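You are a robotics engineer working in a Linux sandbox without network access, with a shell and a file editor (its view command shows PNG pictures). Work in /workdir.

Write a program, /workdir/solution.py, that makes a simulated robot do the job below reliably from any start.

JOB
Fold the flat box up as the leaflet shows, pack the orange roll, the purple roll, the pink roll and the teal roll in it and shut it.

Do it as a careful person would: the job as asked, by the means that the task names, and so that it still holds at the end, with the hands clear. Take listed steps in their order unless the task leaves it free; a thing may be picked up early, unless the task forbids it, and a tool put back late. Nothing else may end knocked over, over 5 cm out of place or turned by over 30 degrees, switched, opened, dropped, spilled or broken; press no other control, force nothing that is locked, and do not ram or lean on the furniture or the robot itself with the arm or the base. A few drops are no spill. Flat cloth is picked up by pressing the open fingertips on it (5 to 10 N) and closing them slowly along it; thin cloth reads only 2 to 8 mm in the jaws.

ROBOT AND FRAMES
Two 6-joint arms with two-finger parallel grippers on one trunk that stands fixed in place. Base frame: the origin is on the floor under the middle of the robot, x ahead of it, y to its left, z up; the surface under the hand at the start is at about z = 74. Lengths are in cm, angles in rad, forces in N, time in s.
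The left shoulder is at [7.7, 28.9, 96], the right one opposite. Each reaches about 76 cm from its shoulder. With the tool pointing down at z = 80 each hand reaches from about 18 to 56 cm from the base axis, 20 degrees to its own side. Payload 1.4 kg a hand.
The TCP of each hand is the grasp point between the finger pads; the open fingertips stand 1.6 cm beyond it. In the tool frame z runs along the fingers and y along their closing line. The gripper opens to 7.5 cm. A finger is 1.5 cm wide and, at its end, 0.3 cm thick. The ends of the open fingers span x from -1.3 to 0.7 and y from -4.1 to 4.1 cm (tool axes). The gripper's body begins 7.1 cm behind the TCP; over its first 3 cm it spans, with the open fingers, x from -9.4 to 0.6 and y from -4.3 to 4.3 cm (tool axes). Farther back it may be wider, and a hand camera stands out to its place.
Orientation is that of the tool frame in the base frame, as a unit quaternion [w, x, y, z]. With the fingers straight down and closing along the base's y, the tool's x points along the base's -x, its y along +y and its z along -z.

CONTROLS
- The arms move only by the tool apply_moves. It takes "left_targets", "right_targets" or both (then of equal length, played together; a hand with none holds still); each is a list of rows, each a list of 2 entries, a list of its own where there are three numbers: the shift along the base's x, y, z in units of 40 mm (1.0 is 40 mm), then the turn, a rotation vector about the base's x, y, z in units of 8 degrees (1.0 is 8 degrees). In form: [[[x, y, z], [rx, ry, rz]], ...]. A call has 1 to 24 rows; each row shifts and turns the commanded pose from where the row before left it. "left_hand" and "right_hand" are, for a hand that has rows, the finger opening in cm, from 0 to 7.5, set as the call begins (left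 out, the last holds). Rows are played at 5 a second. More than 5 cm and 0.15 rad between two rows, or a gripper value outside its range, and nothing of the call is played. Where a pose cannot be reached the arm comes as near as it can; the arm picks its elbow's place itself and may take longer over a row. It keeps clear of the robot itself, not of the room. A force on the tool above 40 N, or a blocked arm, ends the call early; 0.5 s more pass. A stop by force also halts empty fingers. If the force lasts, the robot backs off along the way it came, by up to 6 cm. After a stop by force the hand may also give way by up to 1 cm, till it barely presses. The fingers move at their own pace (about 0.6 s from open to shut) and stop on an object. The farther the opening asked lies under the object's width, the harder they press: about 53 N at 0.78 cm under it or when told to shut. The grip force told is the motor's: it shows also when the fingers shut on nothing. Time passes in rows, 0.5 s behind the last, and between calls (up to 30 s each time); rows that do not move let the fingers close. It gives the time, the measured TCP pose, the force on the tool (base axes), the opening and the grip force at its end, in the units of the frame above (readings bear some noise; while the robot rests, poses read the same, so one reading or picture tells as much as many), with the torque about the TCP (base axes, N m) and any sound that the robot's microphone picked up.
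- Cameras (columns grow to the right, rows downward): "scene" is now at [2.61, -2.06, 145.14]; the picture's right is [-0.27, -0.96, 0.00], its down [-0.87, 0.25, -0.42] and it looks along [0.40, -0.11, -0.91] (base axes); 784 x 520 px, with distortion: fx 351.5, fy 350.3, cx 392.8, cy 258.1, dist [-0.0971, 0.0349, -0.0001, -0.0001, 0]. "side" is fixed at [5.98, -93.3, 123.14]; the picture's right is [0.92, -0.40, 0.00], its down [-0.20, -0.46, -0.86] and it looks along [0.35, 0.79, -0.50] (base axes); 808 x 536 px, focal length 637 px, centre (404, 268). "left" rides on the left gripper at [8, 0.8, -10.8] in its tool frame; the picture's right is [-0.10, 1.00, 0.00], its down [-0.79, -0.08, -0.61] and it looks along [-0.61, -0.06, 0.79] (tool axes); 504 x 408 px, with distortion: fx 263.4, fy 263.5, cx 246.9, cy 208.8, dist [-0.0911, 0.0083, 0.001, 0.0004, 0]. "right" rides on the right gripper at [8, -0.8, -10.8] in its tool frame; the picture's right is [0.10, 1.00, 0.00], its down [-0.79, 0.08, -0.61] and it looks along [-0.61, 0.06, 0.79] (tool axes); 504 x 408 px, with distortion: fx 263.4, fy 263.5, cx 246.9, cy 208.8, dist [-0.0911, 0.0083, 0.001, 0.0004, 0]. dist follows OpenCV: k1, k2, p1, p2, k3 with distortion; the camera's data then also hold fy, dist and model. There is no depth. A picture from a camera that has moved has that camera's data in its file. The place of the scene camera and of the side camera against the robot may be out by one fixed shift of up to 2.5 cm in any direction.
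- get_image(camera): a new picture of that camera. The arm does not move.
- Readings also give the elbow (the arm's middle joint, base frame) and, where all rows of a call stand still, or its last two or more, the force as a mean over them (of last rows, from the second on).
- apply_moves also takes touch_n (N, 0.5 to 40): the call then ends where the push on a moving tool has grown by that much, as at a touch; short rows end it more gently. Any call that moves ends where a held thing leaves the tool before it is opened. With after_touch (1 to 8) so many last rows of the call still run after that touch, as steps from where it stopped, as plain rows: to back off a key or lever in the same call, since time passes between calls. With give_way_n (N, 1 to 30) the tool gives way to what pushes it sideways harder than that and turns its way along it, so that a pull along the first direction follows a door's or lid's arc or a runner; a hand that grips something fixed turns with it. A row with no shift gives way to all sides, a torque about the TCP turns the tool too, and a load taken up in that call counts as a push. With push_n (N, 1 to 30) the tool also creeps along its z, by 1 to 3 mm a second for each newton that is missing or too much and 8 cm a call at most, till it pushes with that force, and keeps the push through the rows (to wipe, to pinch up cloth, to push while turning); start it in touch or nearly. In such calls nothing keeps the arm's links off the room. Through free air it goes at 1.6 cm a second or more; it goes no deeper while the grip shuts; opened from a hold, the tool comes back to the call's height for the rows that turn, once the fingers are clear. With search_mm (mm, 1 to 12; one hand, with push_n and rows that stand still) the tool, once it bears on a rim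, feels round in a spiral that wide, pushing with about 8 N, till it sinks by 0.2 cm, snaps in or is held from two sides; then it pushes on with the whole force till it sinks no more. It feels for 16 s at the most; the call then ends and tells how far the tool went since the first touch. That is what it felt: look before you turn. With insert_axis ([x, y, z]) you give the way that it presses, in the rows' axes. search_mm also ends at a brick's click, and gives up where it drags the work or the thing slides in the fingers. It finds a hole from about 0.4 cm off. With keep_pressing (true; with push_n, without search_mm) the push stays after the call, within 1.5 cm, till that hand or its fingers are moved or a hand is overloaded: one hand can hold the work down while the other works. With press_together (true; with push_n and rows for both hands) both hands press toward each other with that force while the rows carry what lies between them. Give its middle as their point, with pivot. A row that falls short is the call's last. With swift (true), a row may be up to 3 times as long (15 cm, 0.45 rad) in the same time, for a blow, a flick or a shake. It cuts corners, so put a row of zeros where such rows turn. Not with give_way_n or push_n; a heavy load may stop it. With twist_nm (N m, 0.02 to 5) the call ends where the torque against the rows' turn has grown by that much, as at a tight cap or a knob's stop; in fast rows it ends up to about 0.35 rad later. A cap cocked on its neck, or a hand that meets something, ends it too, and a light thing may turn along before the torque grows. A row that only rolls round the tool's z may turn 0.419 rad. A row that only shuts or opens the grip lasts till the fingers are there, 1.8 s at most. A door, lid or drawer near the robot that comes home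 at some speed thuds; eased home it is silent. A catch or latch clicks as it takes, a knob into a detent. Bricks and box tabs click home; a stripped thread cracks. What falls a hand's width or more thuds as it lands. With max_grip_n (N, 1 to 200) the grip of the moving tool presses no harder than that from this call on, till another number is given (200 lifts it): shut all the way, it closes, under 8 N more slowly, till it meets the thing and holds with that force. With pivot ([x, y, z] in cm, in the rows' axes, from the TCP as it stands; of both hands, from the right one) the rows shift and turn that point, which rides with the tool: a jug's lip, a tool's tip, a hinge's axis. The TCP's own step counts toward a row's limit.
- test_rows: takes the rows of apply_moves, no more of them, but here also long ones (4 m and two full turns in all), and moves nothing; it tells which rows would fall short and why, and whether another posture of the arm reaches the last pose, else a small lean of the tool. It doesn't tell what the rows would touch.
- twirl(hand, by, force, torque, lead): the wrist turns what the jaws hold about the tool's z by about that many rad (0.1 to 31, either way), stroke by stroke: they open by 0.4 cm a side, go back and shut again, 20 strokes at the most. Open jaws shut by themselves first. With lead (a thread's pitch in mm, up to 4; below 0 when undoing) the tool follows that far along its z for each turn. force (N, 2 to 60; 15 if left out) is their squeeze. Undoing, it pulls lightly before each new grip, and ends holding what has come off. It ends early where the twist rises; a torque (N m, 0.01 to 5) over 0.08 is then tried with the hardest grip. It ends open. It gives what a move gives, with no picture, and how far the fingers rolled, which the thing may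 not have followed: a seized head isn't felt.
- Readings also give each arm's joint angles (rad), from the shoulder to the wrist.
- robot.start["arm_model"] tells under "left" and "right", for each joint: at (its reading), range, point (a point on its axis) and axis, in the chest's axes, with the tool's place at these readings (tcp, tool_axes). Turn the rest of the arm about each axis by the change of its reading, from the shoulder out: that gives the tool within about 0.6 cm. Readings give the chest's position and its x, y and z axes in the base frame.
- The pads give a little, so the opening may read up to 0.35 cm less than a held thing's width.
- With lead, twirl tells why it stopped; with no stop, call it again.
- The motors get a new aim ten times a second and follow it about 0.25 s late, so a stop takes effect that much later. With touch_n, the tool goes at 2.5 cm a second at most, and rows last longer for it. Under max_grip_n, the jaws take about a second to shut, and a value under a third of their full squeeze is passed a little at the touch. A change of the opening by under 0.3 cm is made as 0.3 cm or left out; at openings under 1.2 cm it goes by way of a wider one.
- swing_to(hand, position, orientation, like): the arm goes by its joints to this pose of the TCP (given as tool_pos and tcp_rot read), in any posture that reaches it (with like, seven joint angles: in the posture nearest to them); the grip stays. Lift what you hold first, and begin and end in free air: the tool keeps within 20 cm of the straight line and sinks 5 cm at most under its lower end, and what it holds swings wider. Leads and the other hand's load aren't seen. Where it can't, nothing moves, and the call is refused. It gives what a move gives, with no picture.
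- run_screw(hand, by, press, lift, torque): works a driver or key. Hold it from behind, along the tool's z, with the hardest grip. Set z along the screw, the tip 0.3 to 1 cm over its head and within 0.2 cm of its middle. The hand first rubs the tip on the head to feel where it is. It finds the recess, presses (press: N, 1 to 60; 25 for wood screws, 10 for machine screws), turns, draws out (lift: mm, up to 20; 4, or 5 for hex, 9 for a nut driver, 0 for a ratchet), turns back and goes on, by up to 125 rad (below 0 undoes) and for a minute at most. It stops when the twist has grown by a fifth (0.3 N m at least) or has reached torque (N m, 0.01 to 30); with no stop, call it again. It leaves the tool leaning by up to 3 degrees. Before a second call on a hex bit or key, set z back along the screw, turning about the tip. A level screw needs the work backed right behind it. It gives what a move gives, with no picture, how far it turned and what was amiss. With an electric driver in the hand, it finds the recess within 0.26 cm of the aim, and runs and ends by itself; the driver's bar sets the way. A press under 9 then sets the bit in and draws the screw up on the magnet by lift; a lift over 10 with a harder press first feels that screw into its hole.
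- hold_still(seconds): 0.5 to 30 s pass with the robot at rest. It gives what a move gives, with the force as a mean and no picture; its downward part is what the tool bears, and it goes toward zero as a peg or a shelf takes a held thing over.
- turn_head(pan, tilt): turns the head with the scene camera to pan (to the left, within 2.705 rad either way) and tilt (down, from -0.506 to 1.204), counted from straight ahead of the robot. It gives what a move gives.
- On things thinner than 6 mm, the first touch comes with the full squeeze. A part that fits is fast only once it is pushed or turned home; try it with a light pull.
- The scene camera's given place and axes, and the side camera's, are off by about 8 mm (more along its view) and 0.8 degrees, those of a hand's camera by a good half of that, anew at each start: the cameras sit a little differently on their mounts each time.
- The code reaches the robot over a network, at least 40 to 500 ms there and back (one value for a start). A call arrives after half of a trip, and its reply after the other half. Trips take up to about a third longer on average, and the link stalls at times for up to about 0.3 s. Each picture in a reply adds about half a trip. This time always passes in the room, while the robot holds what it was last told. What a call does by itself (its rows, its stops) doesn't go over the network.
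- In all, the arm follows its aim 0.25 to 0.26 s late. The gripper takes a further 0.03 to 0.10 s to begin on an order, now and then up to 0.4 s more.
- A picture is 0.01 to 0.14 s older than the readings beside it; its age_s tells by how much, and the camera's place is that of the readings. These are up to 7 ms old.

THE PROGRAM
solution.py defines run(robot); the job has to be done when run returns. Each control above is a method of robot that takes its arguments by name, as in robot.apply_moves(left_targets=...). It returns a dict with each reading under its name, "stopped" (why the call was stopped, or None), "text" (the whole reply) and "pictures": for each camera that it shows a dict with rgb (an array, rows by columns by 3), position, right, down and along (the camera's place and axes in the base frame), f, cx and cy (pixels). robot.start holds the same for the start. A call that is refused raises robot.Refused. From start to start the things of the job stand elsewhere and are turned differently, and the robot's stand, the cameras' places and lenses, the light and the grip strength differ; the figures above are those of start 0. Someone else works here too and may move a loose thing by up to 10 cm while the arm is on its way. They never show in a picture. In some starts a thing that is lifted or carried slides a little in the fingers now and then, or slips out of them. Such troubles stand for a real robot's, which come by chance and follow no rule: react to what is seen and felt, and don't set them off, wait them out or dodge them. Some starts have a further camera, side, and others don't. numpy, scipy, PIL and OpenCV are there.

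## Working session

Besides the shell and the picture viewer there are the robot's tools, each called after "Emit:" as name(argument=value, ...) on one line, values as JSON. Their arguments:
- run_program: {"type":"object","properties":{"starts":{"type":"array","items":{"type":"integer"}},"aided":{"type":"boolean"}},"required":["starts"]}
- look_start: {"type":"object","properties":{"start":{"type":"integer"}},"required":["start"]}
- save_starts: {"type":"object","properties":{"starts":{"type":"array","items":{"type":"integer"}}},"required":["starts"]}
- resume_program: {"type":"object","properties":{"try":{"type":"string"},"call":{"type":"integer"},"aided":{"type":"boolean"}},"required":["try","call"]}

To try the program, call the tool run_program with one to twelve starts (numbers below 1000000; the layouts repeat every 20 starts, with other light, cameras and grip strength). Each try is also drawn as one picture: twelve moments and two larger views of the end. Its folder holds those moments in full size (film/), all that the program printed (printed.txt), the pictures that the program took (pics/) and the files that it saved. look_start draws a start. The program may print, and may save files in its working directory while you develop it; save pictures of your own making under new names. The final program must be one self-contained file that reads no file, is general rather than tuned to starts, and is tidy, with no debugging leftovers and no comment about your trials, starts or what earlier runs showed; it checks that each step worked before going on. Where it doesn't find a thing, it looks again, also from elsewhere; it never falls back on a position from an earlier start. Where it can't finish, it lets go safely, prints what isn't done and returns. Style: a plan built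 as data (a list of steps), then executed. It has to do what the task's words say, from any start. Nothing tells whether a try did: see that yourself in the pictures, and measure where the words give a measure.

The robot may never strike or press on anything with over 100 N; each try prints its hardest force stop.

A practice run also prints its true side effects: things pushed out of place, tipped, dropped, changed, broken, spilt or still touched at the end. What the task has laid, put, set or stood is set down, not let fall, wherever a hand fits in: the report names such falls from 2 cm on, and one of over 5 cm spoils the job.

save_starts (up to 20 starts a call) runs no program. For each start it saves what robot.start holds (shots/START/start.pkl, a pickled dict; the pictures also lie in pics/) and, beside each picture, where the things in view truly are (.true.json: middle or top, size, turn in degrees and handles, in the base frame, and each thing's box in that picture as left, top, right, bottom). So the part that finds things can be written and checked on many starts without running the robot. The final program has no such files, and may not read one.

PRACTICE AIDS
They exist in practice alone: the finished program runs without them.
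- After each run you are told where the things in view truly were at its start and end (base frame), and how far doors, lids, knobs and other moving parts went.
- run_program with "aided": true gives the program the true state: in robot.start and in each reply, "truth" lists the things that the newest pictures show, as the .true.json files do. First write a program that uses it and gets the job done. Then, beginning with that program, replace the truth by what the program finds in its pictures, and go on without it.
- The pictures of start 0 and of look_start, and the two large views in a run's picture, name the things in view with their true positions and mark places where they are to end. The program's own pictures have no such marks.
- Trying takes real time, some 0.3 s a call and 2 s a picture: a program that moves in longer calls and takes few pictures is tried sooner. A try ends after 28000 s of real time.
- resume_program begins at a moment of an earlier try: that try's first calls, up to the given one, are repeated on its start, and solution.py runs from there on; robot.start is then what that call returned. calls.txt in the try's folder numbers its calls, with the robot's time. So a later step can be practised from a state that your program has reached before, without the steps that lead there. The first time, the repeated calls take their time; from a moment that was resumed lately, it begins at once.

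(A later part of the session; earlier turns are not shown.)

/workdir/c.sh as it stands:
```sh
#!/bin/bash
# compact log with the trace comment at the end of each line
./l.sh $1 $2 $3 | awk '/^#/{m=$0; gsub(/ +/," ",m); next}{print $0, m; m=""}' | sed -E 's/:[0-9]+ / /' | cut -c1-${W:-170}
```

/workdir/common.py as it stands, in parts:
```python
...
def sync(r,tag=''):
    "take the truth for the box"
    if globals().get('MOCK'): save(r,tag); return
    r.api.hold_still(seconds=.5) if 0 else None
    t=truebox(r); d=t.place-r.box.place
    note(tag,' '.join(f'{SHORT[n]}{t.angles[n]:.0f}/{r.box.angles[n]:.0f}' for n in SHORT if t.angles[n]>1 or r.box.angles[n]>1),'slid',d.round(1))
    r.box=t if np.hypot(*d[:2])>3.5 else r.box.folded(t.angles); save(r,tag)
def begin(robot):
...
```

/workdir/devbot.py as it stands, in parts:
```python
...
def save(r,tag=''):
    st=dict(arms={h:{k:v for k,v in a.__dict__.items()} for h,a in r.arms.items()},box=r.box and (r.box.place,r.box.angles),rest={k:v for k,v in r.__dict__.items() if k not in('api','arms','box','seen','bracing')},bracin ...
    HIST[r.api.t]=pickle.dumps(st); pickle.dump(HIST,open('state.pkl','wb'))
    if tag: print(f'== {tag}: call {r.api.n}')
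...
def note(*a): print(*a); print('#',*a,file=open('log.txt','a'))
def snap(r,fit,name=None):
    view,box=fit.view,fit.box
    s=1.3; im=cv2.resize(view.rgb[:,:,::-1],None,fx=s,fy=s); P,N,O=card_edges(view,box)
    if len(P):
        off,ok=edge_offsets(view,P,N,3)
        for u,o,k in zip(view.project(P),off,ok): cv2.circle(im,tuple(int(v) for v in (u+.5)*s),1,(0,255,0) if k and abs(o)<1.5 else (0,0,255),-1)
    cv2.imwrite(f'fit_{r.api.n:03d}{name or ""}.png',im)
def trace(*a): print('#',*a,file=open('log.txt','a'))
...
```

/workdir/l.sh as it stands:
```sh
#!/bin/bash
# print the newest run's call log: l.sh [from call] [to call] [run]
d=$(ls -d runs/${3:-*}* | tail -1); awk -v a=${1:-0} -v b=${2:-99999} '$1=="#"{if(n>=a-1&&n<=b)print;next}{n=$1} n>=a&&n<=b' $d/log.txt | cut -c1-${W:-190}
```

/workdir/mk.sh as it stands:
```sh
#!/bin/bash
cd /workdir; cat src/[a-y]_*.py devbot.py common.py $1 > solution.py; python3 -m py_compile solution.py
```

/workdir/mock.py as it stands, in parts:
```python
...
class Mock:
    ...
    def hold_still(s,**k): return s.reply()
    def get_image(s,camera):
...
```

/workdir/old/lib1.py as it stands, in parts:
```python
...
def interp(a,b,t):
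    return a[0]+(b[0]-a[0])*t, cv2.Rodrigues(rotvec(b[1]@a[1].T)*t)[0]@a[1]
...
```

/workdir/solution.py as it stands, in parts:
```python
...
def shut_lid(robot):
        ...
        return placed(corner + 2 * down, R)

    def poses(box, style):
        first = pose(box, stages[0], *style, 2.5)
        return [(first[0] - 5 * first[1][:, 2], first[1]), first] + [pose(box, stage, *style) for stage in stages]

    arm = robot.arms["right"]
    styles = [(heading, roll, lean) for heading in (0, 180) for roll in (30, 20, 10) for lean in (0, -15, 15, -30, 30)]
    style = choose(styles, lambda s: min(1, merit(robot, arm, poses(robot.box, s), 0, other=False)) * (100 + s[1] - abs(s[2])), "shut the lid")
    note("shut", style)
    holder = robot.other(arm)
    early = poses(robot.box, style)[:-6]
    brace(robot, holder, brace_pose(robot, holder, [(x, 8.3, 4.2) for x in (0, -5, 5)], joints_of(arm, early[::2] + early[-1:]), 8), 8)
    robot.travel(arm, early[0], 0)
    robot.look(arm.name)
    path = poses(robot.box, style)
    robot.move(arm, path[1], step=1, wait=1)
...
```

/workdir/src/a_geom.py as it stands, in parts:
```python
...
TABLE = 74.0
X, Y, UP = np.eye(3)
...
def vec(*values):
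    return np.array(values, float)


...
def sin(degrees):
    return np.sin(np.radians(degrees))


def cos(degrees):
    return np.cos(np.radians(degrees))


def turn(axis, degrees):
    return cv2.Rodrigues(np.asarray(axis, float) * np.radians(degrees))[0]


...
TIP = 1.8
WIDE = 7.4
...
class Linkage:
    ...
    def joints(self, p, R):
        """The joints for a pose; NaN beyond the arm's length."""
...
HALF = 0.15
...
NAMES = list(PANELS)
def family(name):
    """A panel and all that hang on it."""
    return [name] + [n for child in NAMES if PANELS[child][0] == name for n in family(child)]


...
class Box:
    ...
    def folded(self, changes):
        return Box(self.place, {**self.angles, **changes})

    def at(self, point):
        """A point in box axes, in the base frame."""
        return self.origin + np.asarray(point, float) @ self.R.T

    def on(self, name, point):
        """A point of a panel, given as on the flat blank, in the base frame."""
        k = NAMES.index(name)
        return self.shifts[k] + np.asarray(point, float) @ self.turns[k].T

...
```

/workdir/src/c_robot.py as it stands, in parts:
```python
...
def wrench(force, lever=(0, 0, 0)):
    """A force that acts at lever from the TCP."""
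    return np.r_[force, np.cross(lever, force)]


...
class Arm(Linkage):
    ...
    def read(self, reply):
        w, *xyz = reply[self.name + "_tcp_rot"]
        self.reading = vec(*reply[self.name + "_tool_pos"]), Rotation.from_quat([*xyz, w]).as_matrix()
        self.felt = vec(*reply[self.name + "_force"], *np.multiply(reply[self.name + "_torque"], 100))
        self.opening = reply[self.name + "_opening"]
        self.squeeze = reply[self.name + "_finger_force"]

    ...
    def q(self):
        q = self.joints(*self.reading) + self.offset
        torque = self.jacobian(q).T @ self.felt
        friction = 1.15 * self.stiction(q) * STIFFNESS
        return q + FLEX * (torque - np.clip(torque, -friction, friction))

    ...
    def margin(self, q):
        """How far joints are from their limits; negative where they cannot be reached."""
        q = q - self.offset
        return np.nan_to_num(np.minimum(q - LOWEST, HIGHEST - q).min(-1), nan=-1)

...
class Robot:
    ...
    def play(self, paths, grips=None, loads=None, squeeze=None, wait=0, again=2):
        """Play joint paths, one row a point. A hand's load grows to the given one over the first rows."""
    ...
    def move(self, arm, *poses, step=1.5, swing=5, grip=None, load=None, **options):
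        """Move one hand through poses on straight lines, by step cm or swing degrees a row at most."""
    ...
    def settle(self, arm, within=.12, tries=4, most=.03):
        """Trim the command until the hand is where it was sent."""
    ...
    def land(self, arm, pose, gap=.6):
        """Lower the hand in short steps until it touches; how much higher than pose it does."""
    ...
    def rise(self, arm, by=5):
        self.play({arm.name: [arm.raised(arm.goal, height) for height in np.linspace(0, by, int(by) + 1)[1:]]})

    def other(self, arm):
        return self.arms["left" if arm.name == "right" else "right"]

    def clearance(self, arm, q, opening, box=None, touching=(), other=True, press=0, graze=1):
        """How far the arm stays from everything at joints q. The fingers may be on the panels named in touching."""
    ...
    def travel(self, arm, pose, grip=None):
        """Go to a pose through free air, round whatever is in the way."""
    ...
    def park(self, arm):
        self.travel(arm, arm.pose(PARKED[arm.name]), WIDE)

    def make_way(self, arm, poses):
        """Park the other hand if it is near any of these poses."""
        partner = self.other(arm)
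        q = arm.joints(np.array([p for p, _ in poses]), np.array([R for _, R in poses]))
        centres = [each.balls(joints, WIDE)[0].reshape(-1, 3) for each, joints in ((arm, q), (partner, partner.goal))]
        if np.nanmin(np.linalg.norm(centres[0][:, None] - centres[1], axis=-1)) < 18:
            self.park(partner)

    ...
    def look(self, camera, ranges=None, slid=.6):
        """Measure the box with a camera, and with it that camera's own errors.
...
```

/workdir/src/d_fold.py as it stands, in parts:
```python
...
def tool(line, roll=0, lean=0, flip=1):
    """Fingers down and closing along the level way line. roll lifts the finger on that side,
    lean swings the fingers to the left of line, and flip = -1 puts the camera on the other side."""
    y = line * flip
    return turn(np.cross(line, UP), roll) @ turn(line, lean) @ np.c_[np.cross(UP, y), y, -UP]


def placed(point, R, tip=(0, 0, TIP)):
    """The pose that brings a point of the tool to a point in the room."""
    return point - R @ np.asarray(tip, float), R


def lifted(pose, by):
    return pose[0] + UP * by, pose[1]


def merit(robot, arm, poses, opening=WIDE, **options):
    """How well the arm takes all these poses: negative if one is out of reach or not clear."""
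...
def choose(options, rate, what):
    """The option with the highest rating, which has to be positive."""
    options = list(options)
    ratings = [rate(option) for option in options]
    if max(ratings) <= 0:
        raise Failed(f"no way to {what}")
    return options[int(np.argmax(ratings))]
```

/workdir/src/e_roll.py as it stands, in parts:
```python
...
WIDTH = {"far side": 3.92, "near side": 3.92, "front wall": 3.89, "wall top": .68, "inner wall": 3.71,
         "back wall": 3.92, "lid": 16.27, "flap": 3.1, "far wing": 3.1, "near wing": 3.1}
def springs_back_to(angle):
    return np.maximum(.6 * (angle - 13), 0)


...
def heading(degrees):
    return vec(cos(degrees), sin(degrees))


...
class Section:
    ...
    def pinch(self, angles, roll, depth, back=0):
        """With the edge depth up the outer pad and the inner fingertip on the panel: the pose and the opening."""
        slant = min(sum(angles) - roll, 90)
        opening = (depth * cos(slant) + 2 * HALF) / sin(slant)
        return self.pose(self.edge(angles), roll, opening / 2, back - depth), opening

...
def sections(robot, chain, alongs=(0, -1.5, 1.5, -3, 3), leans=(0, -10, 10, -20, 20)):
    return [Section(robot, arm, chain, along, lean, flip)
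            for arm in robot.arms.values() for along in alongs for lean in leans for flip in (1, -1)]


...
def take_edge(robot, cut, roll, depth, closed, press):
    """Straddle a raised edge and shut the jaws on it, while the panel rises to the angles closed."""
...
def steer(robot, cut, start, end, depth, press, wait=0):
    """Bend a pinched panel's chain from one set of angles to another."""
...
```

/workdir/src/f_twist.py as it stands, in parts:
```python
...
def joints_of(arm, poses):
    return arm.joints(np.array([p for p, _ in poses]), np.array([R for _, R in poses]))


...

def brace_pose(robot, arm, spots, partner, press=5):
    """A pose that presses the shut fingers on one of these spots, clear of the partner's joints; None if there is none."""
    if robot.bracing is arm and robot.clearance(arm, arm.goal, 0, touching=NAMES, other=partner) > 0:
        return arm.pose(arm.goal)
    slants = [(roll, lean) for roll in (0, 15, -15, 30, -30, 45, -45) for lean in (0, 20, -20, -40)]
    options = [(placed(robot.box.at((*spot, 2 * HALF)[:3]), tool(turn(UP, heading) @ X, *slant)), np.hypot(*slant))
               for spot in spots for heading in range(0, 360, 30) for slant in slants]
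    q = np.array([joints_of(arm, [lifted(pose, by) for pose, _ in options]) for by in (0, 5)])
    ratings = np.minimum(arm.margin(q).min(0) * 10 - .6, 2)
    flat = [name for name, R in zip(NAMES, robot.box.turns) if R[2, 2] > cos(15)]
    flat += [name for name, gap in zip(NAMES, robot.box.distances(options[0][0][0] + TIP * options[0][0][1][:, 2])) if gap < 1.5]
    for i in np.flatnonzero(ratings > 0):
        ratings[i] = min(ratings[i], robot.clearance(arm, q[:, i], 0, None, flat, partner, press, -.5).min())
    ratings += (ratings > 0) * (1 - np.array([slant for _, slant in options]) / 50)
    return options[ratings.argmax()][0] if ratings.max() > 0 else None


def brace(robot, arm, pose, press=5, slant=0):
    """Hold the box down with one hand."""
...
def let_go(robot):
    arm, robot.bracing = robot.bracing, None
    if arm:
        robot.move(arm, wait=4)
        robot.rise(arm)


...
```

View /workdir/v/m.png

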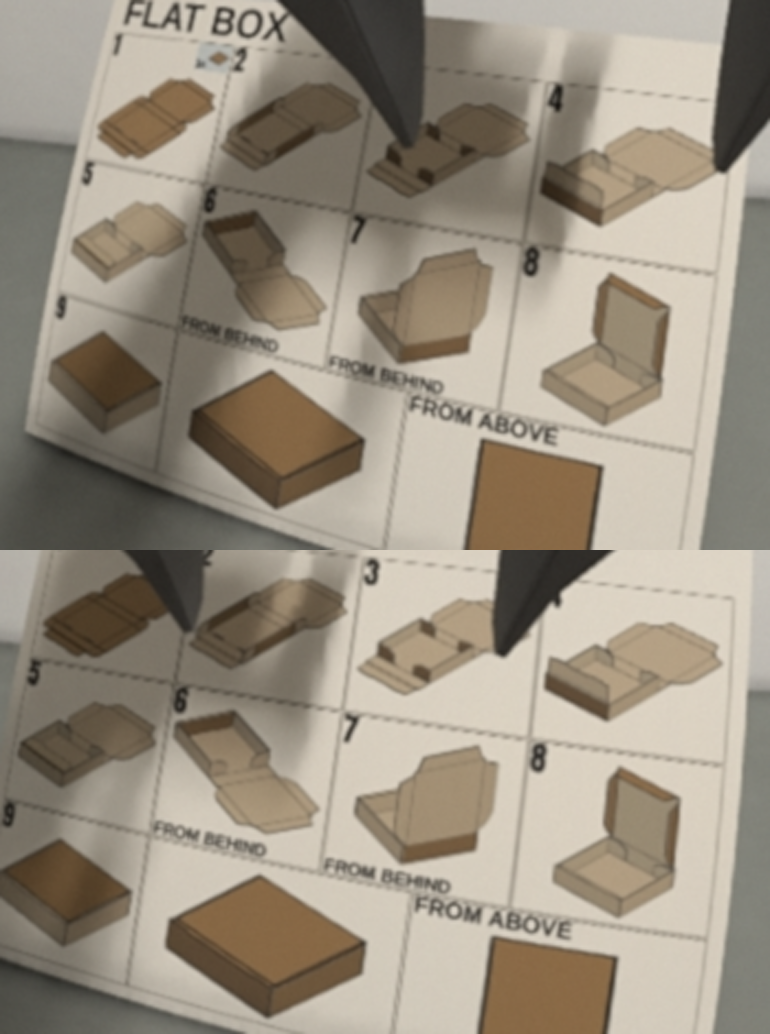

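```bash
cd /workdir
cat runs/079_start18/printed.txt | cut -c1-170 | head -70; cat mock.py; ./c.sh 870 928 080 | cut -c1-150 | awk 'NR%2==0'
```

```text
curl ['far wing'] right 1.5 10 1 (np.float64(-10.0), np.float64(60.0)) 0.9
pass fs89/89 ns89/89 ffe90/90 nfe90/90 fbe79/79 nbe80/80 fw89/89 wt91/91 iw88/88 bw-0/1 fwg77/82 nwg0/1 slid [-0.5 -1.7 -2.6]
== pass: call 635
thumb ['far wing'] right 0 0 1 38.0 rest 77 inset 4.6 depth 1.9
pass fs89/89 ns89/89 ffe90/90 nfe90/90 fbe79/79 nbe80/80 fw89/89 wt91/91 iw88/88 fwg92/93 slid [-1.  -0.8 -2.2]
== pass: call 660
thumb ['near wing'] right 3 0 1 38.0 rest 0 inset 3.5 depth 0.0
pass fs89/89 ns89/88 ffe90/90 nfe90/90 fbe79/80 nbe80/80 fw89/89 wt91/91 iw88/88 fwg92/92 nwg2/4 slid [-0.9 -1.  -2.2]
== pass: call 681
thumb ['near wing'] right 3 0 1 38.0 rest 2 inset 3.5 depth 0.0
pass fs89/89 ns89/86 ffe90/90 nfe90/90 fbe79/79 nbe80/80 fw89/89 wt91/91 iw88/88 fwg92/91 nwg28/32 slid [-0.1 -0.7 -0.4]
== pass: call 706
curl ['near wing'] right 0 10 1 (np.float64(-10.0), np.float64(45.0)) 1.5
pass fs89/89 ns89/89 ffe90/90 nfe90/90 fbe79/79 nbe80/80 fw89/89 wt91/91 iw88/88 fwg92/90 nwg68/73 slid [-1.3 -1.  -2.3]
== pass: call 728
thumb ['near wing'] right 0 0 1 38.0 rest 68 inset 4.6 depth 1.9
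pass fs89/89 ns89/87 ffe90/90 nfe90/90 fbe79/79 nbe80/79 fw89/89 wt91/91 iw88/88 fwg92/90 nwg86/93 slid [-0.5 -0.9 -0.9]
== pass: call 753
thumb ['near wing'] right 0 0 1 38.0 rest 86 inset 4.6 depth 1.9
pass fs89/89 ns89/88 ffe90/90 nfe90/90 fbe79/79 nbe80/79 fw89/89 wt91/91 iw88/88 fwg92/91 nwg96/96 slid [-2.  -1.1 -2.6]
== pass: call 779
thumb ['flap'] right 0 0 -1 38.0 rest 0 inset 3.5 depth 0.0
pass fs89/90 ns89/89 ffe90/90 nfe90/90 fbe79/78 nbe80/80 fw89/89 wt91/91 iw88/88 fwg92/90 nwg96/102 flap19/23 slid [-0.8 -0.  -2. ]
== pass: call 801
curl ['flap'] right 1.5 10 -1 (np.float64(-20.0), np.float64(65.0)) 1.1
pass fs89/91 ns89/89 ffe90/90 nfe90/90 fbe79/79 nbe80/80 fw89/89 wt91/91 iw88/88 fwg92/91 nwg96/96 flap82/85 slid [-0.4 -0.8 -2.7]
== pass: call 823
thumb ['flap'] right 0 0 -1 38.0 rest 82 inset 4.6 depth 1.9
pass fs89/91 ns89/89 ffe90/90 nfe90/90 fbe79/78 nbe80/80 fw89/89 wt91/91 iw88/88 fwg92/92 nwg96/96 flap93/93 slid [-0.4 -0.7 -2.5]
== pass: call 846
thumb ['flap'] right 0 0 -1 38.0 rest 93 inset 4.6 depth 1.9
pass fs89/91 ns89/89 ffe90/90 nfe90/90 fbe79/79 nbe80/80 fw89/89 wt91/91 iw88/88 fwg92/92 nwg96/95 flap96/96 slid [-0.8 -0.7 -2.7]
== pass: call 870
twist back wall right far wing [  9.4 -21.    0. ] [-0.57  0.82  0.  ] -1 1.0 [12.5 87.5]
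brace left [0.  1.  0.3] [ 0.5 -0.4 -0.7]
STOP 880 stopped in row 3 (left hand): the arm was blocked (hand on something outside); the commanded pose is now the m
FAILED stopped in row 3 (left hand): the arm was blocked (hand on something outside); the commanded pose is now the measured one
"""Dry run without physics: renders the box that the program believes in. usage: mock.py start | mock.py run call"""
import sys,pickle,json,glob,os,copy,numpy as np,cv2
from scipy.spatial.transform import Rotation as Rt
G={'__name__':'sol'}; exec(compile(open('/workdir/solution.py').read(),'solution.py','exec'),G)
def frames():
    import types
    f=sys._getframe()
    while f: yield types.SimpleNamespace(name=f.f_code.co_name,f_locals=f.f_locals); f=f.f_back
class Mock:
    Refused=Exception
    def __init__(s,i):
        s.start=st=pickle.load(open(f'/workdir/shots/{i}/start.pkl','rb')); T={}
        for f in glob.glob(f'/workdir/shots/{i}/pics/*.true.json'):
            for t in json.load(open(f))['things']: T[t['name']]=t
        st['truth']=list(T.values()); s.o={k:copy.deepcopy(v) for k,v in st.items() if k not in('pictures','truth','arm_model')}; s.o['text']=''
        s.P={h:(np.array(st[h+'_tool_pos']),Rt.from_quat(np.roll(st[h+'_tcp_rot'],-1)).as_matrix()) for h in('left','right')}
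    def reply(s):
        r=G.get('CUR')
        for h,a in r.arms.items():
            p,R=a.pose(a.aim); s.P[h]=p,R; s.o[h+'_tool_pos']=list(p); s.o[h+'_tcp_rot']=list(np.roll(Rt.from_matrix(R).as_quat(),1)); s.o[h+"_force"]=[0,0,8 if any(f.name=='land' and f.f_locals.get('height',1)<.1 for f in frames()) else 0]; s.o[h+'_torque']=[0,0,0]
        s.o['time_s']+=1; s.o['stopped']=None; return dict(s.o)
    def apply_moves(s,**k):
        for h in s.P:
            if h+'_hand' in k: assert h+'_targets' in k; s.o[h+'_opening']=next((f.f_locals['opening'] for f in frames() if 0),k[h+'_hand'])
            s.o[h+'_opening']=next((f.f_locals['opening']-.25 for f in frames() if f.name=='fold' and h+'_targets' in k and 'waits' in f.f_locals and not any(g.name=='lift_thumb' for g in frames())),s.o[h+'_opening'])
            assert len(k.get(h+'_targets',[]))<=24 and np.isfinite(np.array(k.get(h+'_targets',[0]))).all()
        if os.environ.get('OFF'):
            for h,a in G['CUR'].arms.items():
                if h+'_targets' in k:
                    p,R=a.pose(a.aim); o=a.told[0]-p; l=getattr(s,h,o*0); setattr(s,h,o)
                    if np.linalg.norm(o)>3: print(G['CUR'].api.n+1,len(k[h+'_targets']),o.round(1),'%.1f d%.1f rot%.0f'%(np.linalg.norm(o),np.linalg.norm(o-l),np.degrees(np.linalg.norm(G['rotation_vector'](a.told[1]@R.T)))))
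        return s.reply()
    def swing_to(s,**k): return s.reply()
    def hold_still(s,**k): return s.reply()
    def get_image(s,camera):
        r=G['CUR']; pic=dict(s.start['pictures'][camera])
        if camera in s.P:
            a=r.arms[camera]; p,R=a.pose(a.aim); C=R@a.camera[1]; pic.update(position=p+R@a.camera[0],right=C[:,0],down=C[:,1],along=C[:,2])
            if len(a.mounts)<5: a.mounts=[np.zeros(3)]*5
        v=G['View'](pic); W,H=v.size
        if camera in s.P: p,R=a.pose(a.aim+a.offset); v.eye,v.R=p+R@(a.camera[0]+np.median(a.mounts,0)),R@a.camera[1]
        im=np.full((H*2,W*2,3),120,'u1'); b=r.box; Q=[]
        for n,pn in G['PANELS'].items():
            o=np.array(pn[3]); o=np.concatenate([np.linspace(x,y,8)[:-1] for x,y in zip(o,np.roll(o,-1,0))]); F=[b.on(n,np.c_[o,o[:,0]*0+z]) for z in(.15,-.15)]
            F.sort(key=lambda f:-np.linalg.norm(f.mean(0)-v.eye)); Q.append((n!='base',abs(b.angles.get(n,0))>5,-np.linalg.norm(F[0].mean(0)-v.eye),F))
        px=lambda P:np.int32(v.project(P)*2+1)
        for q in sorted(Q,key=lambda q:q[:3]):
            cv2.fillPoly(im,[px(q[3][0])],(50,45,40) if q[1] else (170,135,95)); cv2.fillPoly(im,[px(q[3][1])],(170,135,95))
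            if not q[0]:
                for sl in G['SLOTS']: cv2.fillPoly(im,[px(b.on('base',np.c_[sl,[.15]*4]))],(60,60,60))
        pic['rgb']=cv2.resize(im,(int(W),int(H)),interpolation=cv2.INTER_AREA); return dict(pictures={camera:pic},text='',time_s=s.o['time_s'])
os.makedirs('/tmp/mock',exist_ok=True); os.chdir('/tmp/mock'); G['MOCK']=True
m=Mock(int(sys.argv[1]))
if len(sys.argv)>2:
    H=pickle.load(open(glob.glob(f'/workdir/runs/{G["RESUME"]}*/state.pkl')[0],'rb')); t=[t for t,v in H.items() if pickle.loads(v)['n']==int(sys.argv[2])][0]
    m.start['time_s']=m.o['time_s']=t; m.start['truth']=[]
G['run'](m)
872 travel L6 e-0.3,0.5,-0.4 r1,0,0 F-2,4,0 T2,9,-5 o0.0g41 |  
874 land L2 e-0.1,0.2,0.0 r1,0,0 F0,0,2 T2,8,3 o0.0g41 |  
876 land L2 e0.0,0.0,0.6 r0,-1,0 F0,1,3 T2,9,-1 o0.0g41 |  
878 land L2 e0.3,-0.2,1.1 r0,-1,0 F-2,2,4 T0,8,-1 o0.0g41 |  
880 brace L2 e0.3,-0.7,0.6 r-2,-1,0 F4,-5,7 T-5,1,4 o0.0g41 d10/0.30/0.19 |  
882 travel R24 e-0.4,-0.3,3.4 r-3,-4,1 F-3,3,-1 T-9,-2,5 o5.5g0 |  
885 twist R4 e-0.4,0.0,-0.2 r0,1,0 F0,0,2 T8,-3,-1 o5.5g0 |  
887 settle R2 e-0.2,0.0,-0.2 r0,1,0 F2,-2,0 T2,3,8 o5.5g0 |  
889 twist R6 e-0.2,0.4,0.8 r2,1,-1 F1,-2,2 T-14,11,-1 o5.5g0 | flap121 
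891 twist R11 e0.3,-0.5,-1.3 r-1,0,-1 F4,-2,-4 T3,-3,11 o0.2g59 | bw27 lid15 fwg88 flap111 
893 twist R13 e-0.2,0.3,-0.2 r1,1,-2 F0,0,1 T-1,4,-20 o0.2g59 | nbe84 bw38 lid1 fwg87 flap108 B36.4,-17.8,-8.0 
895 twist R3 e0.1,0.4,-0.1 r1,0,0 F-1,0,-2 T-3,-3,-5 o3.0g0 |  
897 rise L5 e0.0,0.3,-0.1 r1,-1,0 F-1,0,-3 T-4,-3,-3 o0.0g41 |  
899 land L10 e0.0,0.4,0.0 r1,0,0 F0,0,1 T8,-1,0 o0.0g42 |  
901 land L2 e0.0,0.4,0.1 r1,0,0 F0,0,2 T9,0,0 o0.0g41 |  
903 land L2 e0.0,0.3,0.2 r1,0,0 F0,1,2 T9,0,0 o0.0g42 |  
905 land L2 e0.0,0.1,0.8 r0,0,0 F-1,0,4 T9,-1,0 o0.0g41 |  
907 brace L3 e0.1,0.2,0.0 r0,0,0 F0,-2,4 T-11,-5,-3 o0.0g41 |  
909 travel R24 e-0.6,0.0,-0.4 r-1,1,-1 F0,0,0 T-2,6,0 o0.0g45 |  
912 shut_lid R7 e-0.4,-0.1,-0.4 r-1,0,-1 F2,-2,0 T0,4,3 o0.0g45 |  
914 shut_lid R6 e-0.1,-0.5,-0.6 r-2,-1,-1 F3,-2,0 T-7,-5,1 o0.0g46 | lid6 
916 shut_lid R6 e-0.1,-0.5,-0.6 r-2,-1,-1 F4,-3,-1 T-7,-2,5 o0.0g45 | lid6 
918 shut_lid R6 e-0.1,-0.4,-0.5 r-2,-1,-1 F3,-1,1 T-6,3,5 o0.0g46 | lid9 
920 shut_lid R4 e-0.2,-0.3,-0.4 r-2,0,-1 F4,-2,0 T3,1,6 o0.0g45 |  
922 shut_lid R4 e-0.4,-0.3,-0.2 r-2,0,0 F0,-1,3 T3,6,4 o0.0g45 | lid26 
924 shut_lid R3 e-0.5,-0.1,-0.1 r-1,0,-1 F-1,-1,2 T7,1,5 o0.0g45 | lid36 
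926 rise L5 e0.2,0.3,-0.1 r0,0,0 F0,-1,-3 T1,-5,1 o0.0g41 |  
928 shut_lid R6 e-0.5,-0.1,-0.1 r-1,0,-1 F0,-1,3 T5,1,2 o0.0g45 | lid44 
```

```bash
cd /workdir && cp src/h_lid.py old/h_lid_080.py && cat > src/h_lid.py <<'E'


# ---------------------------------------------------------------- the back wall and the lid
# The lid has no catch. The flap is creased only so far that it still springs against the inner wall, which holds the lid.

LID_CREASE, FLAP_EDGE, WALL_TOP = -12.58, -31.95, 4.22
TUCKED = 102
AJAR = 69


def carried(pose, before, after, name):
    """Where a pose gets to that rides on a panel."""
    k = NAMES.index(name)
    Q = after.turns[k] @ before.turns[k].T
    return after.shifts[k] + Q @ (pose[0] - before.shifts[k]), Q @ pose[1]


def raise_back(robot):
    """Pinch the flap's raised edge, crease the flap, and stand the lid and the back wall up by it."""
    over, eased = vec(100), vec(58)
    first = np.clip(robot.box.angles["flap"] - 40, -25, 0)

    def depth(cut):
        return min(2.2, (cut.edge(cut.rests)[1] + HALF) / cos(first), (cut.widths[-1] - .6) * sin(cut.rests.sum() - first))

    def lifting(cut, most, back=0):
        pose = cut.pinch(eased, eased[0] - 90, deep, back)[0]
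        boxes = [robot.box.folded({"back wall": wall, "lid": wall / 10}) for wall in np.arange(0, most + 1, 7.)]
        return [carried(pose, robot.box, box, "lid") for box in boxes]

    def rate(cut):
        poses = [cut.pinch(start, first, deep, back)[0] for back in (6, 0)] + [cut.pinch(over, over[0] - 90, deep)[0]]
        room = np.minimum(cut.room(poses + lifting(cut, 91), 3, also=family("back wall")),
                          np.r_[1, 1, 1, cut.room(lifting(cut, 91, 4), 3, also=family("back wall"))])
        cut.most = 7 * (np.argmax(np.r_[room, -1] < 0) - 4)
        return cut.most - 55 - abs(cut.lean) / 4 - abs(cut.along)

    cuts = sections(robot, ["flap"], leans=range(-30, 31, 10))
    start, deep = cuts[0].rests, depth(cuts[0])
    cut = choose(cuts, rate, "raise the back wall")
    arm, holder = cut.arm, robot.other(cut.arm)
    note("back", arm.name, cut.along, cut.lean, cut.flip, cut.most, round(deep, 1))
    passing = joints_of(arm, lifting(cut, cut.most)[::2] + lifting(cut, cut.most, 4)[-1:])
    holds = (brace_pose(robot, holder, [(x, y) for x in (0, -3, 3)], passing, 8) for y in (1, 4))
    brace(robot, holder, next((hold for hold in holds if hold is not None), None), 8)
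    closed = vec(90 + first)
    take_edge(robot, cut, first, deep, closed, 3)
    steer(robot, cut, closed, over, deep, 3, wait=2)
    steer(robot, cut, over, eased, deep, 0)
    path, away = lifting(cut, cut.most), lifting(cut, cut.most, 4)
    for i in range(0, len(path), 4):
        robot.move(arm, *path[i:i + 4], swing=4, wait=1)
    wall = springs_back_to(cut.most) + 5
    back = int(wall / 7) + 1
    robot.move(arm, *path[:back - 1:-1], swing=4, wait=1)
    robot.move(arm, grip=3, wait=3)
    robot.move(arm, away[back], step=1.2)
    robot.box = robot.box.folded({"flap": eased[0], "back wall": wall, "lid": 4})
    let_go(robot)


def on_lid(box, wall, lid, along, roll, lean, flip, gap=0):
    """The open hand behind the lid with its front fingertip along from the lid's crease, and the load that closes the lid."""
    box = box.folded({"back wall": wall, "lid": lid})
    gap += max(0, (WIDTH["lid"] - along) * np.tan(np.radians(110 - wall - lid - roll)))
    tip = box.on("lid", (0, LID_CREASE - along, -HALF - gap))
    pose = placed(tip, tool(box.R[:, 1], roll, lean, flip), (.55 * np.sign(lean * flip), flip * (WIDE / 2 + HALF), TIP))
    return pose, wrench(box.turns[NAMES.index("lid")][:, 2] * 18 / along * (wall > 85), tip - pose[0])


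def astride_back(lid):
    """The wall's and the lid's angles, the front fingertip's place and the roll, with the rear fingertip on the back wall."""
    alongs = np.arange(4, 9, .02)
    spans = vec(.2, 1.4) + alongs[:, None] * heading(90 - lid) + HALF * heading(180 - lid)
    i = np.abs(np.linalg.norm(spans, axis=1) - WIDE - HALF).argmin()
    return 90, lid, alongs[i], np.degrees(np.arctan2(spans[i, 1], spans[i, 0]))


def against_flap(box, lid, flap, gap=0):
    """The open hand with its fingers' slanted edges upright against the flap's edge, clear of the wall top."""
    overhang = max(90 - lid - (TUCKED - 90), 0)
    edge = box.folded({"back wall": 90, "lid": lid, "flap": flap}).on("flap", (0, FLAP_EDGE, -HALF))
    upward = turn(box.R[:, 0], overhang) @ UP
    corner = edge + upward * max(-1.4, TABLE + WALL_TOP + .9 - edge[2]) + box.R[:, 1] * gap
    return placed(corner, tool(box.R[:, 0], 0, overhang - 45), (-.55, 0, TIP))


def shut_lid(robot):
    """One hand brings the lid down and backs the box, while the other pushes the flap in behind the inner wall."""
    arm, helper = robot.arms["right"], robot.arms["left"]
    wall, lid = (robot.box.angles[name] for name in ("back wall", "lid"))
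    seat = astride_back(AJAR)
    stages = [(a, lid, 14, 35) for a in np.linspace(wall, 88, 5)]
    stages += [(90, a, np.interp(a, (12, 46), (14, 4.8)), 33) for a in np.linspace(lid + 6, 60, 9)] + [seat]

    def sweep(style):
        first = on_lid(robot.box, *stages[0], *style, 2.5)[0]
        return [(first[0] - 5 * first[1][:, 2], first[1]), first] + [on_lid(robot.box, *stage, *style)[0] for stage in stages]

    def rate(style):
        poses = sweep(style) + [on_lid(robot.box, *astride_back(90), *style)[0]]
        return min(1, merit(robot, arm, poses, other=False)) * (100 - abs(style[0]))

    style = choose([(lean, flip) for lean in range(-30, 31, 10) for flip in (1, -1)], rate, "shut the lid")
    note("shut", style)
    later = [robot.box.folded({"back wall": 90, "lid": a}) for a in (45, 60, AJAR + 4)]
    hold = brace_pose(robot, helper, [(x, 8.3, WALL_TOP) for x in (0, -4, 4)], joints_of(arm, sweep(style)[::3] + sweep(style)[-1:]), 10, later)
    brace(robot, helper, hold, 10)
    robot.travel(arm, sweep(style)[0], WIDE)
    robot.look(arm.name, {"back wall": (wall - 15, wall + 15), "lid": (0, lid + 12)})
    robot.move(arm, sweep(style)[1], step=1, wait=1)
    for stage in stages:
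        pose, load = on_lid(robot.box, *stage, *style)
        robot.move(arm, pose, load=load, step=.8, wait=1)
    forward = robot.box.R[:, 1]
    robot.move(arm, load=load + wrench(3 * forward), wait=3)
    robot.move(arm, load=load, wait=2)
    robot.box = robot.box.folded({"back wall": 90, "lid": AJAR})
    save(robot, "ajar")
    tuck_flap(robot, style)


def tuck_flap(robot, style):
    arm, helper = robot.arms["right"], robot.arms["left"]
    flap = robot.box.angles["flap"]
    let_go(robot)
    robot.travel(helper, against_flap(robot.box, AJAR, flap, 3.5), WIDE)
    held = robot.box
    snap(robot, robot.look(helper.name, {"lid": (AJAR - 10, AJAR + 10), "flap": (flap - 15, flap + 15)}))
    box, (lid, flap) = robot.box, (robot.box.angles[name] for name in ("lid", "flap"))
    note("tuck", round(lid), round(flap))
    forward = box.R[:, 1]
    robot.move(helper, against_flap(box, lid, flap, .5), step=.8, wait=1)
    robot.settle(helper, .25)

    def both(now, flap, push, drag=0, gap=0):
        pose, load = on_lid(held, *astride_back(now + AJAR - lid), *style)
        rear = wrench(push * forward, pose[1] @ vec(0, -style[1] * WIDE / 2, TIP))
        pushing = against_flap(box, now, flap, gap)
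        paths = {each.name: np.linspace(each.goal, each.joints(*goal), 4)[1:] for each, goal in ((arm, pose), (helper, pushing))}
        trace(round(now), round(flap), push)
        robot.play(paths, loads={"right": load * (1 + drag) + rear, "left": wrench(-push * forward, pushing[1] @ vec(-.55, 0, TIP))}, wait=1)

    for share in (0, .25, .5, .75, 1):
        both(lid, flap + (TUCKED - flap) * share, 2 + 6 * share)
    for now in np.linspace(lid, 85, 6)[1:]:
        both(now, TUCKED, 8, 2)
    both(85, 90, 3, 2)
    both(85, 90, 0, 2, 2)
    for drag in (2, 4, 6):
        both(91, 90, 0, drag, 3)
    robot.api.get_image(camera="scene")
    robot.move(arm, wait=4)
    robot.rise(arm, 8)
    robot.box = robot.box.folded({"back wall": 90, "lid": 90, "flap": 88})
E
python3 - <<'E'
import re
s=open('/workdir/src/f_twist.py').read()
s=s.replace('def brace_pose(robot, arm, spots, partner, press=5):','def brace_pose(robot, arm, spots, partner, press=5, later=()):')
s=s.replace('''        ratings[i] = min(ratings[i], robot.clearance(arm, q[:, i], 0, None, flat, partner, press, -.5).min())
''','''        ratings[i] = min(ratings[i], robot.clearance(arm, q[:, i], 0, None, flat, partner, press, -.5).min(),
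                         *(robot.clearance(arm, q[0, i], 0, box, flat, False, 0, .3) for box in later))
''')
open('/workdir/src/f_twist.py','w').write(s)
s=open('/workdir/src/g_front.py').read()
s+='''

def press_home(robot):
    """Press on the wall top with both fingertips until the inner wall's tabs click into their slots."""
    arm = robot.arms["right"]
    let_go(robot)
    options = [placed(robot.box.at((0, 8.2, 4.3)), tool(robot.box.R[:, 0], 0, lean, flip)) for lean in (0, -15, 15) for flip in (1, -1)]
    pose = choose(options, lambda p: min(1, merit(robot, arm, [p, lifted(p, 5)], other=False)) * -p[1][2, 2] ** 9, "press the wall top")
    robot.make_way(arm, [pose, lifted(pose, 5)])
    robot.travel(arm, lifted(pose, 5), WIDE)
    robot.look(arm.name)
    pose = placed(robot.box.at((0, 8.2, 4.3)), pose[1])
    robot.move(arm, lifted(pose, 1), wait=1)
    robot.settle(arm, .2)
    pose = lifted(pose, robot.land(arm, pose))
    for force in (5, 10, 15, 20, 24, 28):
        robot.move(arm, pose, load=wrench(-UP * force, TIP * pose[1][:, 2]), wait=1)
    robot.move(arm, wait=4)
    robot.rise(arm)
'''
open('/workdir/src/g_front.py','w').write(s)
E
cat > e33.py <<'E'
RESUME="079"
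def run(robot):
    r,R,L=begin(robot)
    try:
        raise_back(r); sync(r,'back')
        shut_lid(r); r.api.hold_still(seconds=10); r.park(R); r.api.get_image(camera='scene'); sync(r,'shut')
    except Failed as e: print('FAILED',e)
E
./mk.sh e33.py && time python3 mock.py 18 801
```

```text
back right -3 30 -1 77 1.1
FAILED no way to hold the box
real	0m5.270s
user	0m4.881s
sys	0m0.237s
```

```bash
cd /workdir && cat > e33t.py <<'E'
RESUME="079"
def run(robot):
    r,R,L=begin(robot)
    print(r.box.place)
    for cut in sections(r,['flap'],alongs=(0,),leans=(-30,-15,0,15,30)):
        if cut.arm is L: continue
        pose=cut.pinch(vec(58),-32,1.1)[0]
        P=[carried(pose,r.box,r.box.folded({'back wall':w,'lid':w/10}),'lid') for w in np.arange(0,92,13.)]
        q=joints_of(R,P)
        print(cut.lean,cut.flip,R.margin(q).round(2),cut.room(P,3,also=family('back wall')).round(1))
        if cut.lean==0: print(q.round(2))
E
./mk.sh e33t.py && python3 mock.py 18 801
```

```text
[ 36.97 -17.78  -5.02]
-30 1 [-0.29 -0.51 -0.76 -1.06 -0.76 -0.51 -0.74 -1.06] [ -3.4  -5.6  -8.1 -11.1  -8.1  -5.6  -7.9 -11.1]
-30 -1 [-1.   -0.24 -0.19 -0.24 -0.38 -0.61 -1.   -1.  ] [-10.5  -2.9  -2.4  -2.9  -4.3  -6.6 -10.5 -10.5]
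-15 1 [-0.26 -0.46 -0.69 -0.98 -0.83 -0.45 -0.51 -0.8 ] [ -3.1  -5.1  -7.4 -10.3  -8.8  -5.   -5.6  -8.5]
-15 -1 [-0.01  0.11  0.14  0.08 -0.06 -0.3  -0.64 -1.  ] [ -0.6   0.6   0.9   0.3  -1.1  -3.5  -6.9 -10.5]
0 1 [-0.23 -0.41 -0.62 -0.89 -0.92 -0.51 -0.27 -0.57] [-2.8 -4.6 -6.7 -9.4 -9.7 -5.6 -3.2 -6.2]
[[-0.86  0.75  0.24  1.    0.39  2.29]
 [-0.74  0.42  0.43  0.92  0.24  2.46]
 [-0.55  0.14  0.53  0.92  0.05  2.67]
 [-0.28 -0.02  0.55  1.   -0.19  2.95]
 [ 0.06 -0.02  0.48  1.17 -0.43 -2.98]
 [ 0.37  0.16  0.32  1.43 -0.61 -2.58]
 [ 0.6   0.46  0.1   1.73 -0.68 -2.2 ]
 [ 0.75  0.8  -0.18  2.03 -0.67 -1.9 ]]
0 -1 [ 0.33  0.43  0.45  0.4   0.25  0.   -0.34 -0.78] [ 2.8  3.8  4.   3.5  2.  -0.5 -3.9 -8.3]
[[-0.71  0.94 -0.15  1.13  0.44 -0.71]
 [-0.61  0.65  0.05  1.03  0.27 -0.54]
 [-0.45  0.43  0.16  1.    0.06 -0.36]
 [-0.23  0.3   0.18  1.06 -0.19 -0.14]
 [ 0.02  0.3   0.11  1.21 -0.44  0.12]
 [ 0.26  0.45 -0.06  1.45 -0.64  0.44]
 [ 0.46  0.71 -0.33  1.8  -0.76  0.8 ]
 [ 0.6   1.09 -0.75  2.24 -0.8   1.15]]
15 1 [-0.22 -0.37 -0.55 -0.79 -1.05 -0.63 -0.2  -0.35] [ -2.7  -4.2  -6.   -8.4 -11.   -6.8  -2.5  -4. ]
15 -1 [ 0.66  0.75  0.77  0.71  0.57  0.33 -0.04 -0.49] [ 5.   5.   5.   5.   5.   2.8 -0.9 -5.4]
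30 1 [-0.26 -0.38 -0.52 -0.7  -0.95 -0.85 -0.39 -0.1 ] [ -3.1  -4.3  -5.7  -7.5 -10.   -9.   -4.4  -1.5]
30 -1 [ 0.78  0.86  0.75  0.73  0.79  0.69  0.32 -0.19] [ 5.   2.2  4.1  5.   4.2  5.   2.7 -2.4]
```

```bash
cd /workdir && sed -i 's/lifting(cut, 91), 3/lifting(cut, 63), 3/; s/lifting(cut, 91, 4)/lifting(cut, 63, 4)/; s/return cut.most - 55 - abs/return cut.most - 40 - abs/' src/h_lid.py && ./mk.sh e33.py && time python3 mock.py 18 801 && tail -32 /tmp/mock/log.txt | cut -c1-150
```

```text
back right 0 10 -1 63 1.1
brace left [3.  1.  0.3] [ 0.4 -0.4 -0.8]
== back: call 837
shut (-10, 1)
brace left [0.  8.3 4.2] [ 0.1 -0.7 -0.7]
== ajar: call 871
tuck 68 60
== shut: call 899
# 68 70 3.5
879 both:1545 L4 e0.0,0.0,0.0 r0,0,0 F0,0,0 T0,0,0 o7.4g0 R4 e0.0,0.0,0.0 r0,0,0 F0,0,0 T0,0,0 o7.4g0 | 
# 68 81 5.0
880 both:1545 L4 e0.0,0.0,0.0 r0,0,0 F0,0,0 T0,0,0 o7.4g0 R4 e0.0,0.0,0.0 r0,0,0 F0,0,0 T0,0,0 o7.4g0 | 
# 68 91 6.5
881 both:1545 L4 e0.0,0.0,0.0 r0,0,0 F0,0,0 T0,0,0 o7.4g0 R4 e0.0,0.0,0.0 r0,0,0 F0,0,0 T0,0,0 o7.4g0 | 
# 68 102 8
882 both:1545 L4 e0.0,0.0,0.0 r0,0,0 F0,0,0 T0,0,0 o7.4g0 d6/0.22/0.15 R4 e0.0,0.0,0.0 r0,0,0 F0,0,0 T0,0,0 o7.4g0 | 
# 72 102 8
883 both:1545 L4 e0.0,0.0,0.0 r0,0,0 F0,0,0 T0,0,0 o7.4g0 d7/0.24/0.14 R4 e0.0,0.0,0.0 r0,0,0 F0,0,0 T0,0,0 o7.4g0 | 
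# 75 102 8
884 both:1545 L4 e0.0,0.0,0.0 r0,0,0 F0,0,0 T0,0,0 o7.4g0 d7/0.23/0.14 R4 e0.0,0.0,0.0 r0,0,0 F0,0,0 T0,0,0 o7.4g0 | 
# 78 102 8
885 both:1545 L4 e0.0,0.0,0.0 r0,0,0 F0,0,0 T0,0,0 o7.4g0 d6/0.22/0.13 R4 e0.0,0.0,0.0 r0,0,0 F0,0,0 T0,0,0 o7.4g0 | 
# 82 102 8
886 both:1545 L4 e0.0,0.0,0.0 r0,0,0 F0,0,0 T0,0,0 o7.4g0 d6/0.22/0.13 R4 e0.0,0.0,0.0 r0,0,0 F0,0,0 T0,0,0 o7.4g0 | 
# 85 102 8
887 both:1545 L4 e0.0,0.0,0.0 r0,0,0 F0,0,0 T0,0,0 o7.4g0 d6/0.22/0.13 R4 e0.0,0.0,0.0 r0,0,0 F0,0,0 T0,0,0 o7.4g0 | 
# 85 90 3
888 both:1545 L4 e0.0,0.0,0.0 r0,0,0 F0,0,0 T0,0,0 o7.4g0 R4 e0.0,0.0,0.0 r0,0,0 F0,0,0 T0,0,0 o7.4g0 | 
# 85 90 0
889 both:1545 L4 e0.0,0.0,0.0 r0,0,0 F0,0,0 T0,0,0 o7.4g0 R4 e0.0,0.0,0.0 r0,0,0 F0,0,0 T0,0,0 o7.4g0 | 
# 91 90 0
890 both:1545 L4 e0.0,0.0,0.0 r0,0,0 F0,0,0 T0,0,0 o7.4g0 R4 e0.0,0.0,0.0 r0,0,0 F0,0,0 T0,0,0 o7.4g0 | 
# 91 90 0
891 both:1545 L4 e0.0,0.0,0.0 r0,0,0 F0,0,0 T0,0,0 o7.4g0 R4 e0.0,0.0,0.0 r0,0,0 F0,0,0 T0,0,0 o7.4g0 | 
# 91 90 0
892 both:1545 L4 e0.0,0.0,0.0 r0,0,0 F0,0,0 T0,0,0 o7.4g0 R4 e0.0,0.0,0.0 r0,0,0 F0,0,0 T0,0,0 o7.4g0 d6/0.24/0.16 | 
894 tuck_flap:1556 R5 e0.0,0.0,0.0 r0,0,0 F0,0,0 T0,0,0 o7.4g0 | 
895 rise:685 R8 e0.0,0.0,0.0 r0,0,0 F0,0,0 T0,0,0 o7.4g0 | 
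897 travel:748 R24 e0.0,0.0,0.0 r0,0,0 F0,0,0 T0,0,0 o7.4g0 | 
898 travel:748 R3 e0.0,0.0,0.0 r0,0,0 F0,0,0 T0,0,0 o7.4g0 | 
real	0m16.303s
user	0m24.364s
sys	0m1.517s
```

Emit:
resume_program(try="079_start18", call=801, aided=true)

```text
start 18: the program ran to its end; ended at 1437 s after 102 calls; force stops 1, the hardest at 40 N; side effects: none; picture: runs/081_start18/film.png
truly, at the start (base frame, cm): flat box middle [39.5, -10.4, 74.1], turned 173.0 degrees; orange roll middle [35.6, 22.7, 75.5], turned -141.0 degrees; flat box inside top [39.4, -10.5, 74.3], turned 173.0 degrees; purple roll middle [35.4, 14.1, 75.5], turned -106.0 degrees; pink roll middle [44.2, 22.6, 75.5], turned -71.0 degrees; teal roll middle [44.0, 14.0, 75.5], turned -36.0 degrees; flat box right side middle [29.4, -9.2, 74.1], turned to 0.0 degrees (shut 90.0, open 0.0); flat box right front ear middle [30.7, 1.5, 74.1], turned to 0.0 degrees (shut 90.0, open 0.0); label roll tray middle [39.8, 18.4, 74.6], turned -91.0 degrees; flat box right back ear middle [28.2, -19.7, 74.1], turned to 0.0 degrees (shut 90.0, open 0.0); flat box front wall middle [40.7, 0.2, 74.1], turned to -0.0 degrees (shut 90.0, open 0.0); flat box wall top middle [40.9, 2.5, 74.1], turned to 0.0 degrees (shut 90.0, open 0.0); flat box back wall middle [38.2, -20.9, 74.1], turned to -0.0 degrees (shut 90.0, open 0.0); flat box inner wall middle [41.2, 4.7, 74.1], turned to 0.0 degrees (shut 90.0, open 0.0); flat box right lid wing middle [27.9, -30.2, 74.1], turned to 0.0 degrees (shut 90.0, open 0.0); flat box left side middle [49.5, -11.5, 74.1], turned to 0.0 degrees (shut 90.0, open 0.0)
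truly, at the end (base frame, cm): flat box middle [38.3, -9.1, 74.1], turned 169.0 degrees; orange roll middle [35.6, 22.7, 75.5], turned -141.0 degrees; flat box inside top [38.3, -9.3, 74.3], turned 169.0 degrees; purple roll middle [35.4, 14.1, 75.5], turned -106.0 degrees; pink roll middle [44.2, 22.6, 75.5], turned -71.0 degrees; teal roll middle [44.0, 14.0, 75.5], turned -36.0 degrees; flat box wall top middle [39.8, -0.9, 78.1], turned to 90.6 degrees (shut 90.0, open 0.0); flat box inner wall middle [39.8, -1.3, 76.1], turned to 88.4 degrees (shut 90.0, open 0.0); flat box front wall middle [39.9, -0.6, 76.1], turned to 89.2 degrees (shut 90.0, open 0.0); flat box right side middle [30.2, -7.6, 76.1], turned to 88.9 degrees (shut 90.0, open 0.0); flat box left side middle [46.3, -10.7, 76.1], turned to 88.9 degrees (shut 90.0, open 0.0); flat box right back ear middle [30.9, -15.7, 76.1], turned to 103.3 degrees (shut 90.0, open 0.0); flat box left back ear middle [42.8, -17.9, 76.1], turned to 103.4 degrees (shut 90.0, open 0.0); flat box back wall middle [36.3, -19.5, 74.7], turned to 17.2 degrees (shut 90.0, open 0.0); flat box right lid wing middle [29.0, -17.5, 83.5], turned to 96.1 degrees (shut 90.0, open 0.0); flat box lid middle [36.2, -20.4, 83.4], turned to 79.6 degrees (shut 90.0, open 0.0)
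truly, parts that move: flat box right side turns from 90 (shut) to 0 (open) degrees: 0 at the start, 0 to 89 on the way, 88.9 at the end; flat box right front ear turns from 90 (shut) to 0 (open) degrees: 0 at the start, 0 to 0 on the way, 0 at the end; flat box right back ear turns from 90 (shut) to 0 (open) degrees: 0 at the start, 0 to 172 on the way, 103.3 at the end; flat box front wall turns from 90 (shut) to 0 (open) degrees: -0 at the start, -0 to 89.2 on the way, 89.2 at the end; flat box wall top turns from 90 (shut) to 0 (open) degrees: 0 at the start, 0 to 90.7 on the way, 90.6 at the end; flat box back wall turns from 90 (shut) to 0 (open) degrees: -0 at the start, -1 to 34.2 on the way, 17.2 at the end; flat box inner wall turns from 90 (shut) to 0 (open) degrees: 0 at the start, 0 to 88.4 on the way, 88.4 at the end; flat box right lid wing turns from 90 (shut) to 0 (open) degrees: 0 at the start, 0 to 172 on the way, 96.1 at the end
back right 0 10 -1 63 1.1
brace left [3.  1.  0.3] [ 0.4 -0.4 -0.8]
STOP 833 stopped in row 1 (left hand): the force on the tool passed its limit at 40 N (the readings are from after the 
back fs89/91 ns89/89 ffe90/90 nfe90/90 fbe80/79 nbe80/80 fw89/89 wt91/91 iw88/88 bw5/35 lid32/4 fwg92/91 nwg96/96 flap50/58 slid [-0.6 -0.4 -3.4]
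== back: call 840
shut (-10, 1)
brace left [-0.   8.3  4.2] [ 0.1 -0.7 -0.7]
== ajar: call 871
tuck 69 39
shut fs89/87 ns89/82 ffe90/90 nfe90/89 fbe103/80 nbe103/80 fw89/95 wt91/91 iw88/88 bw17/90 lid80/90 fwg92/91 nwg96/95 flap65/88 slid [ 1.2  6.9 -3.9]
== shut: call 903
```

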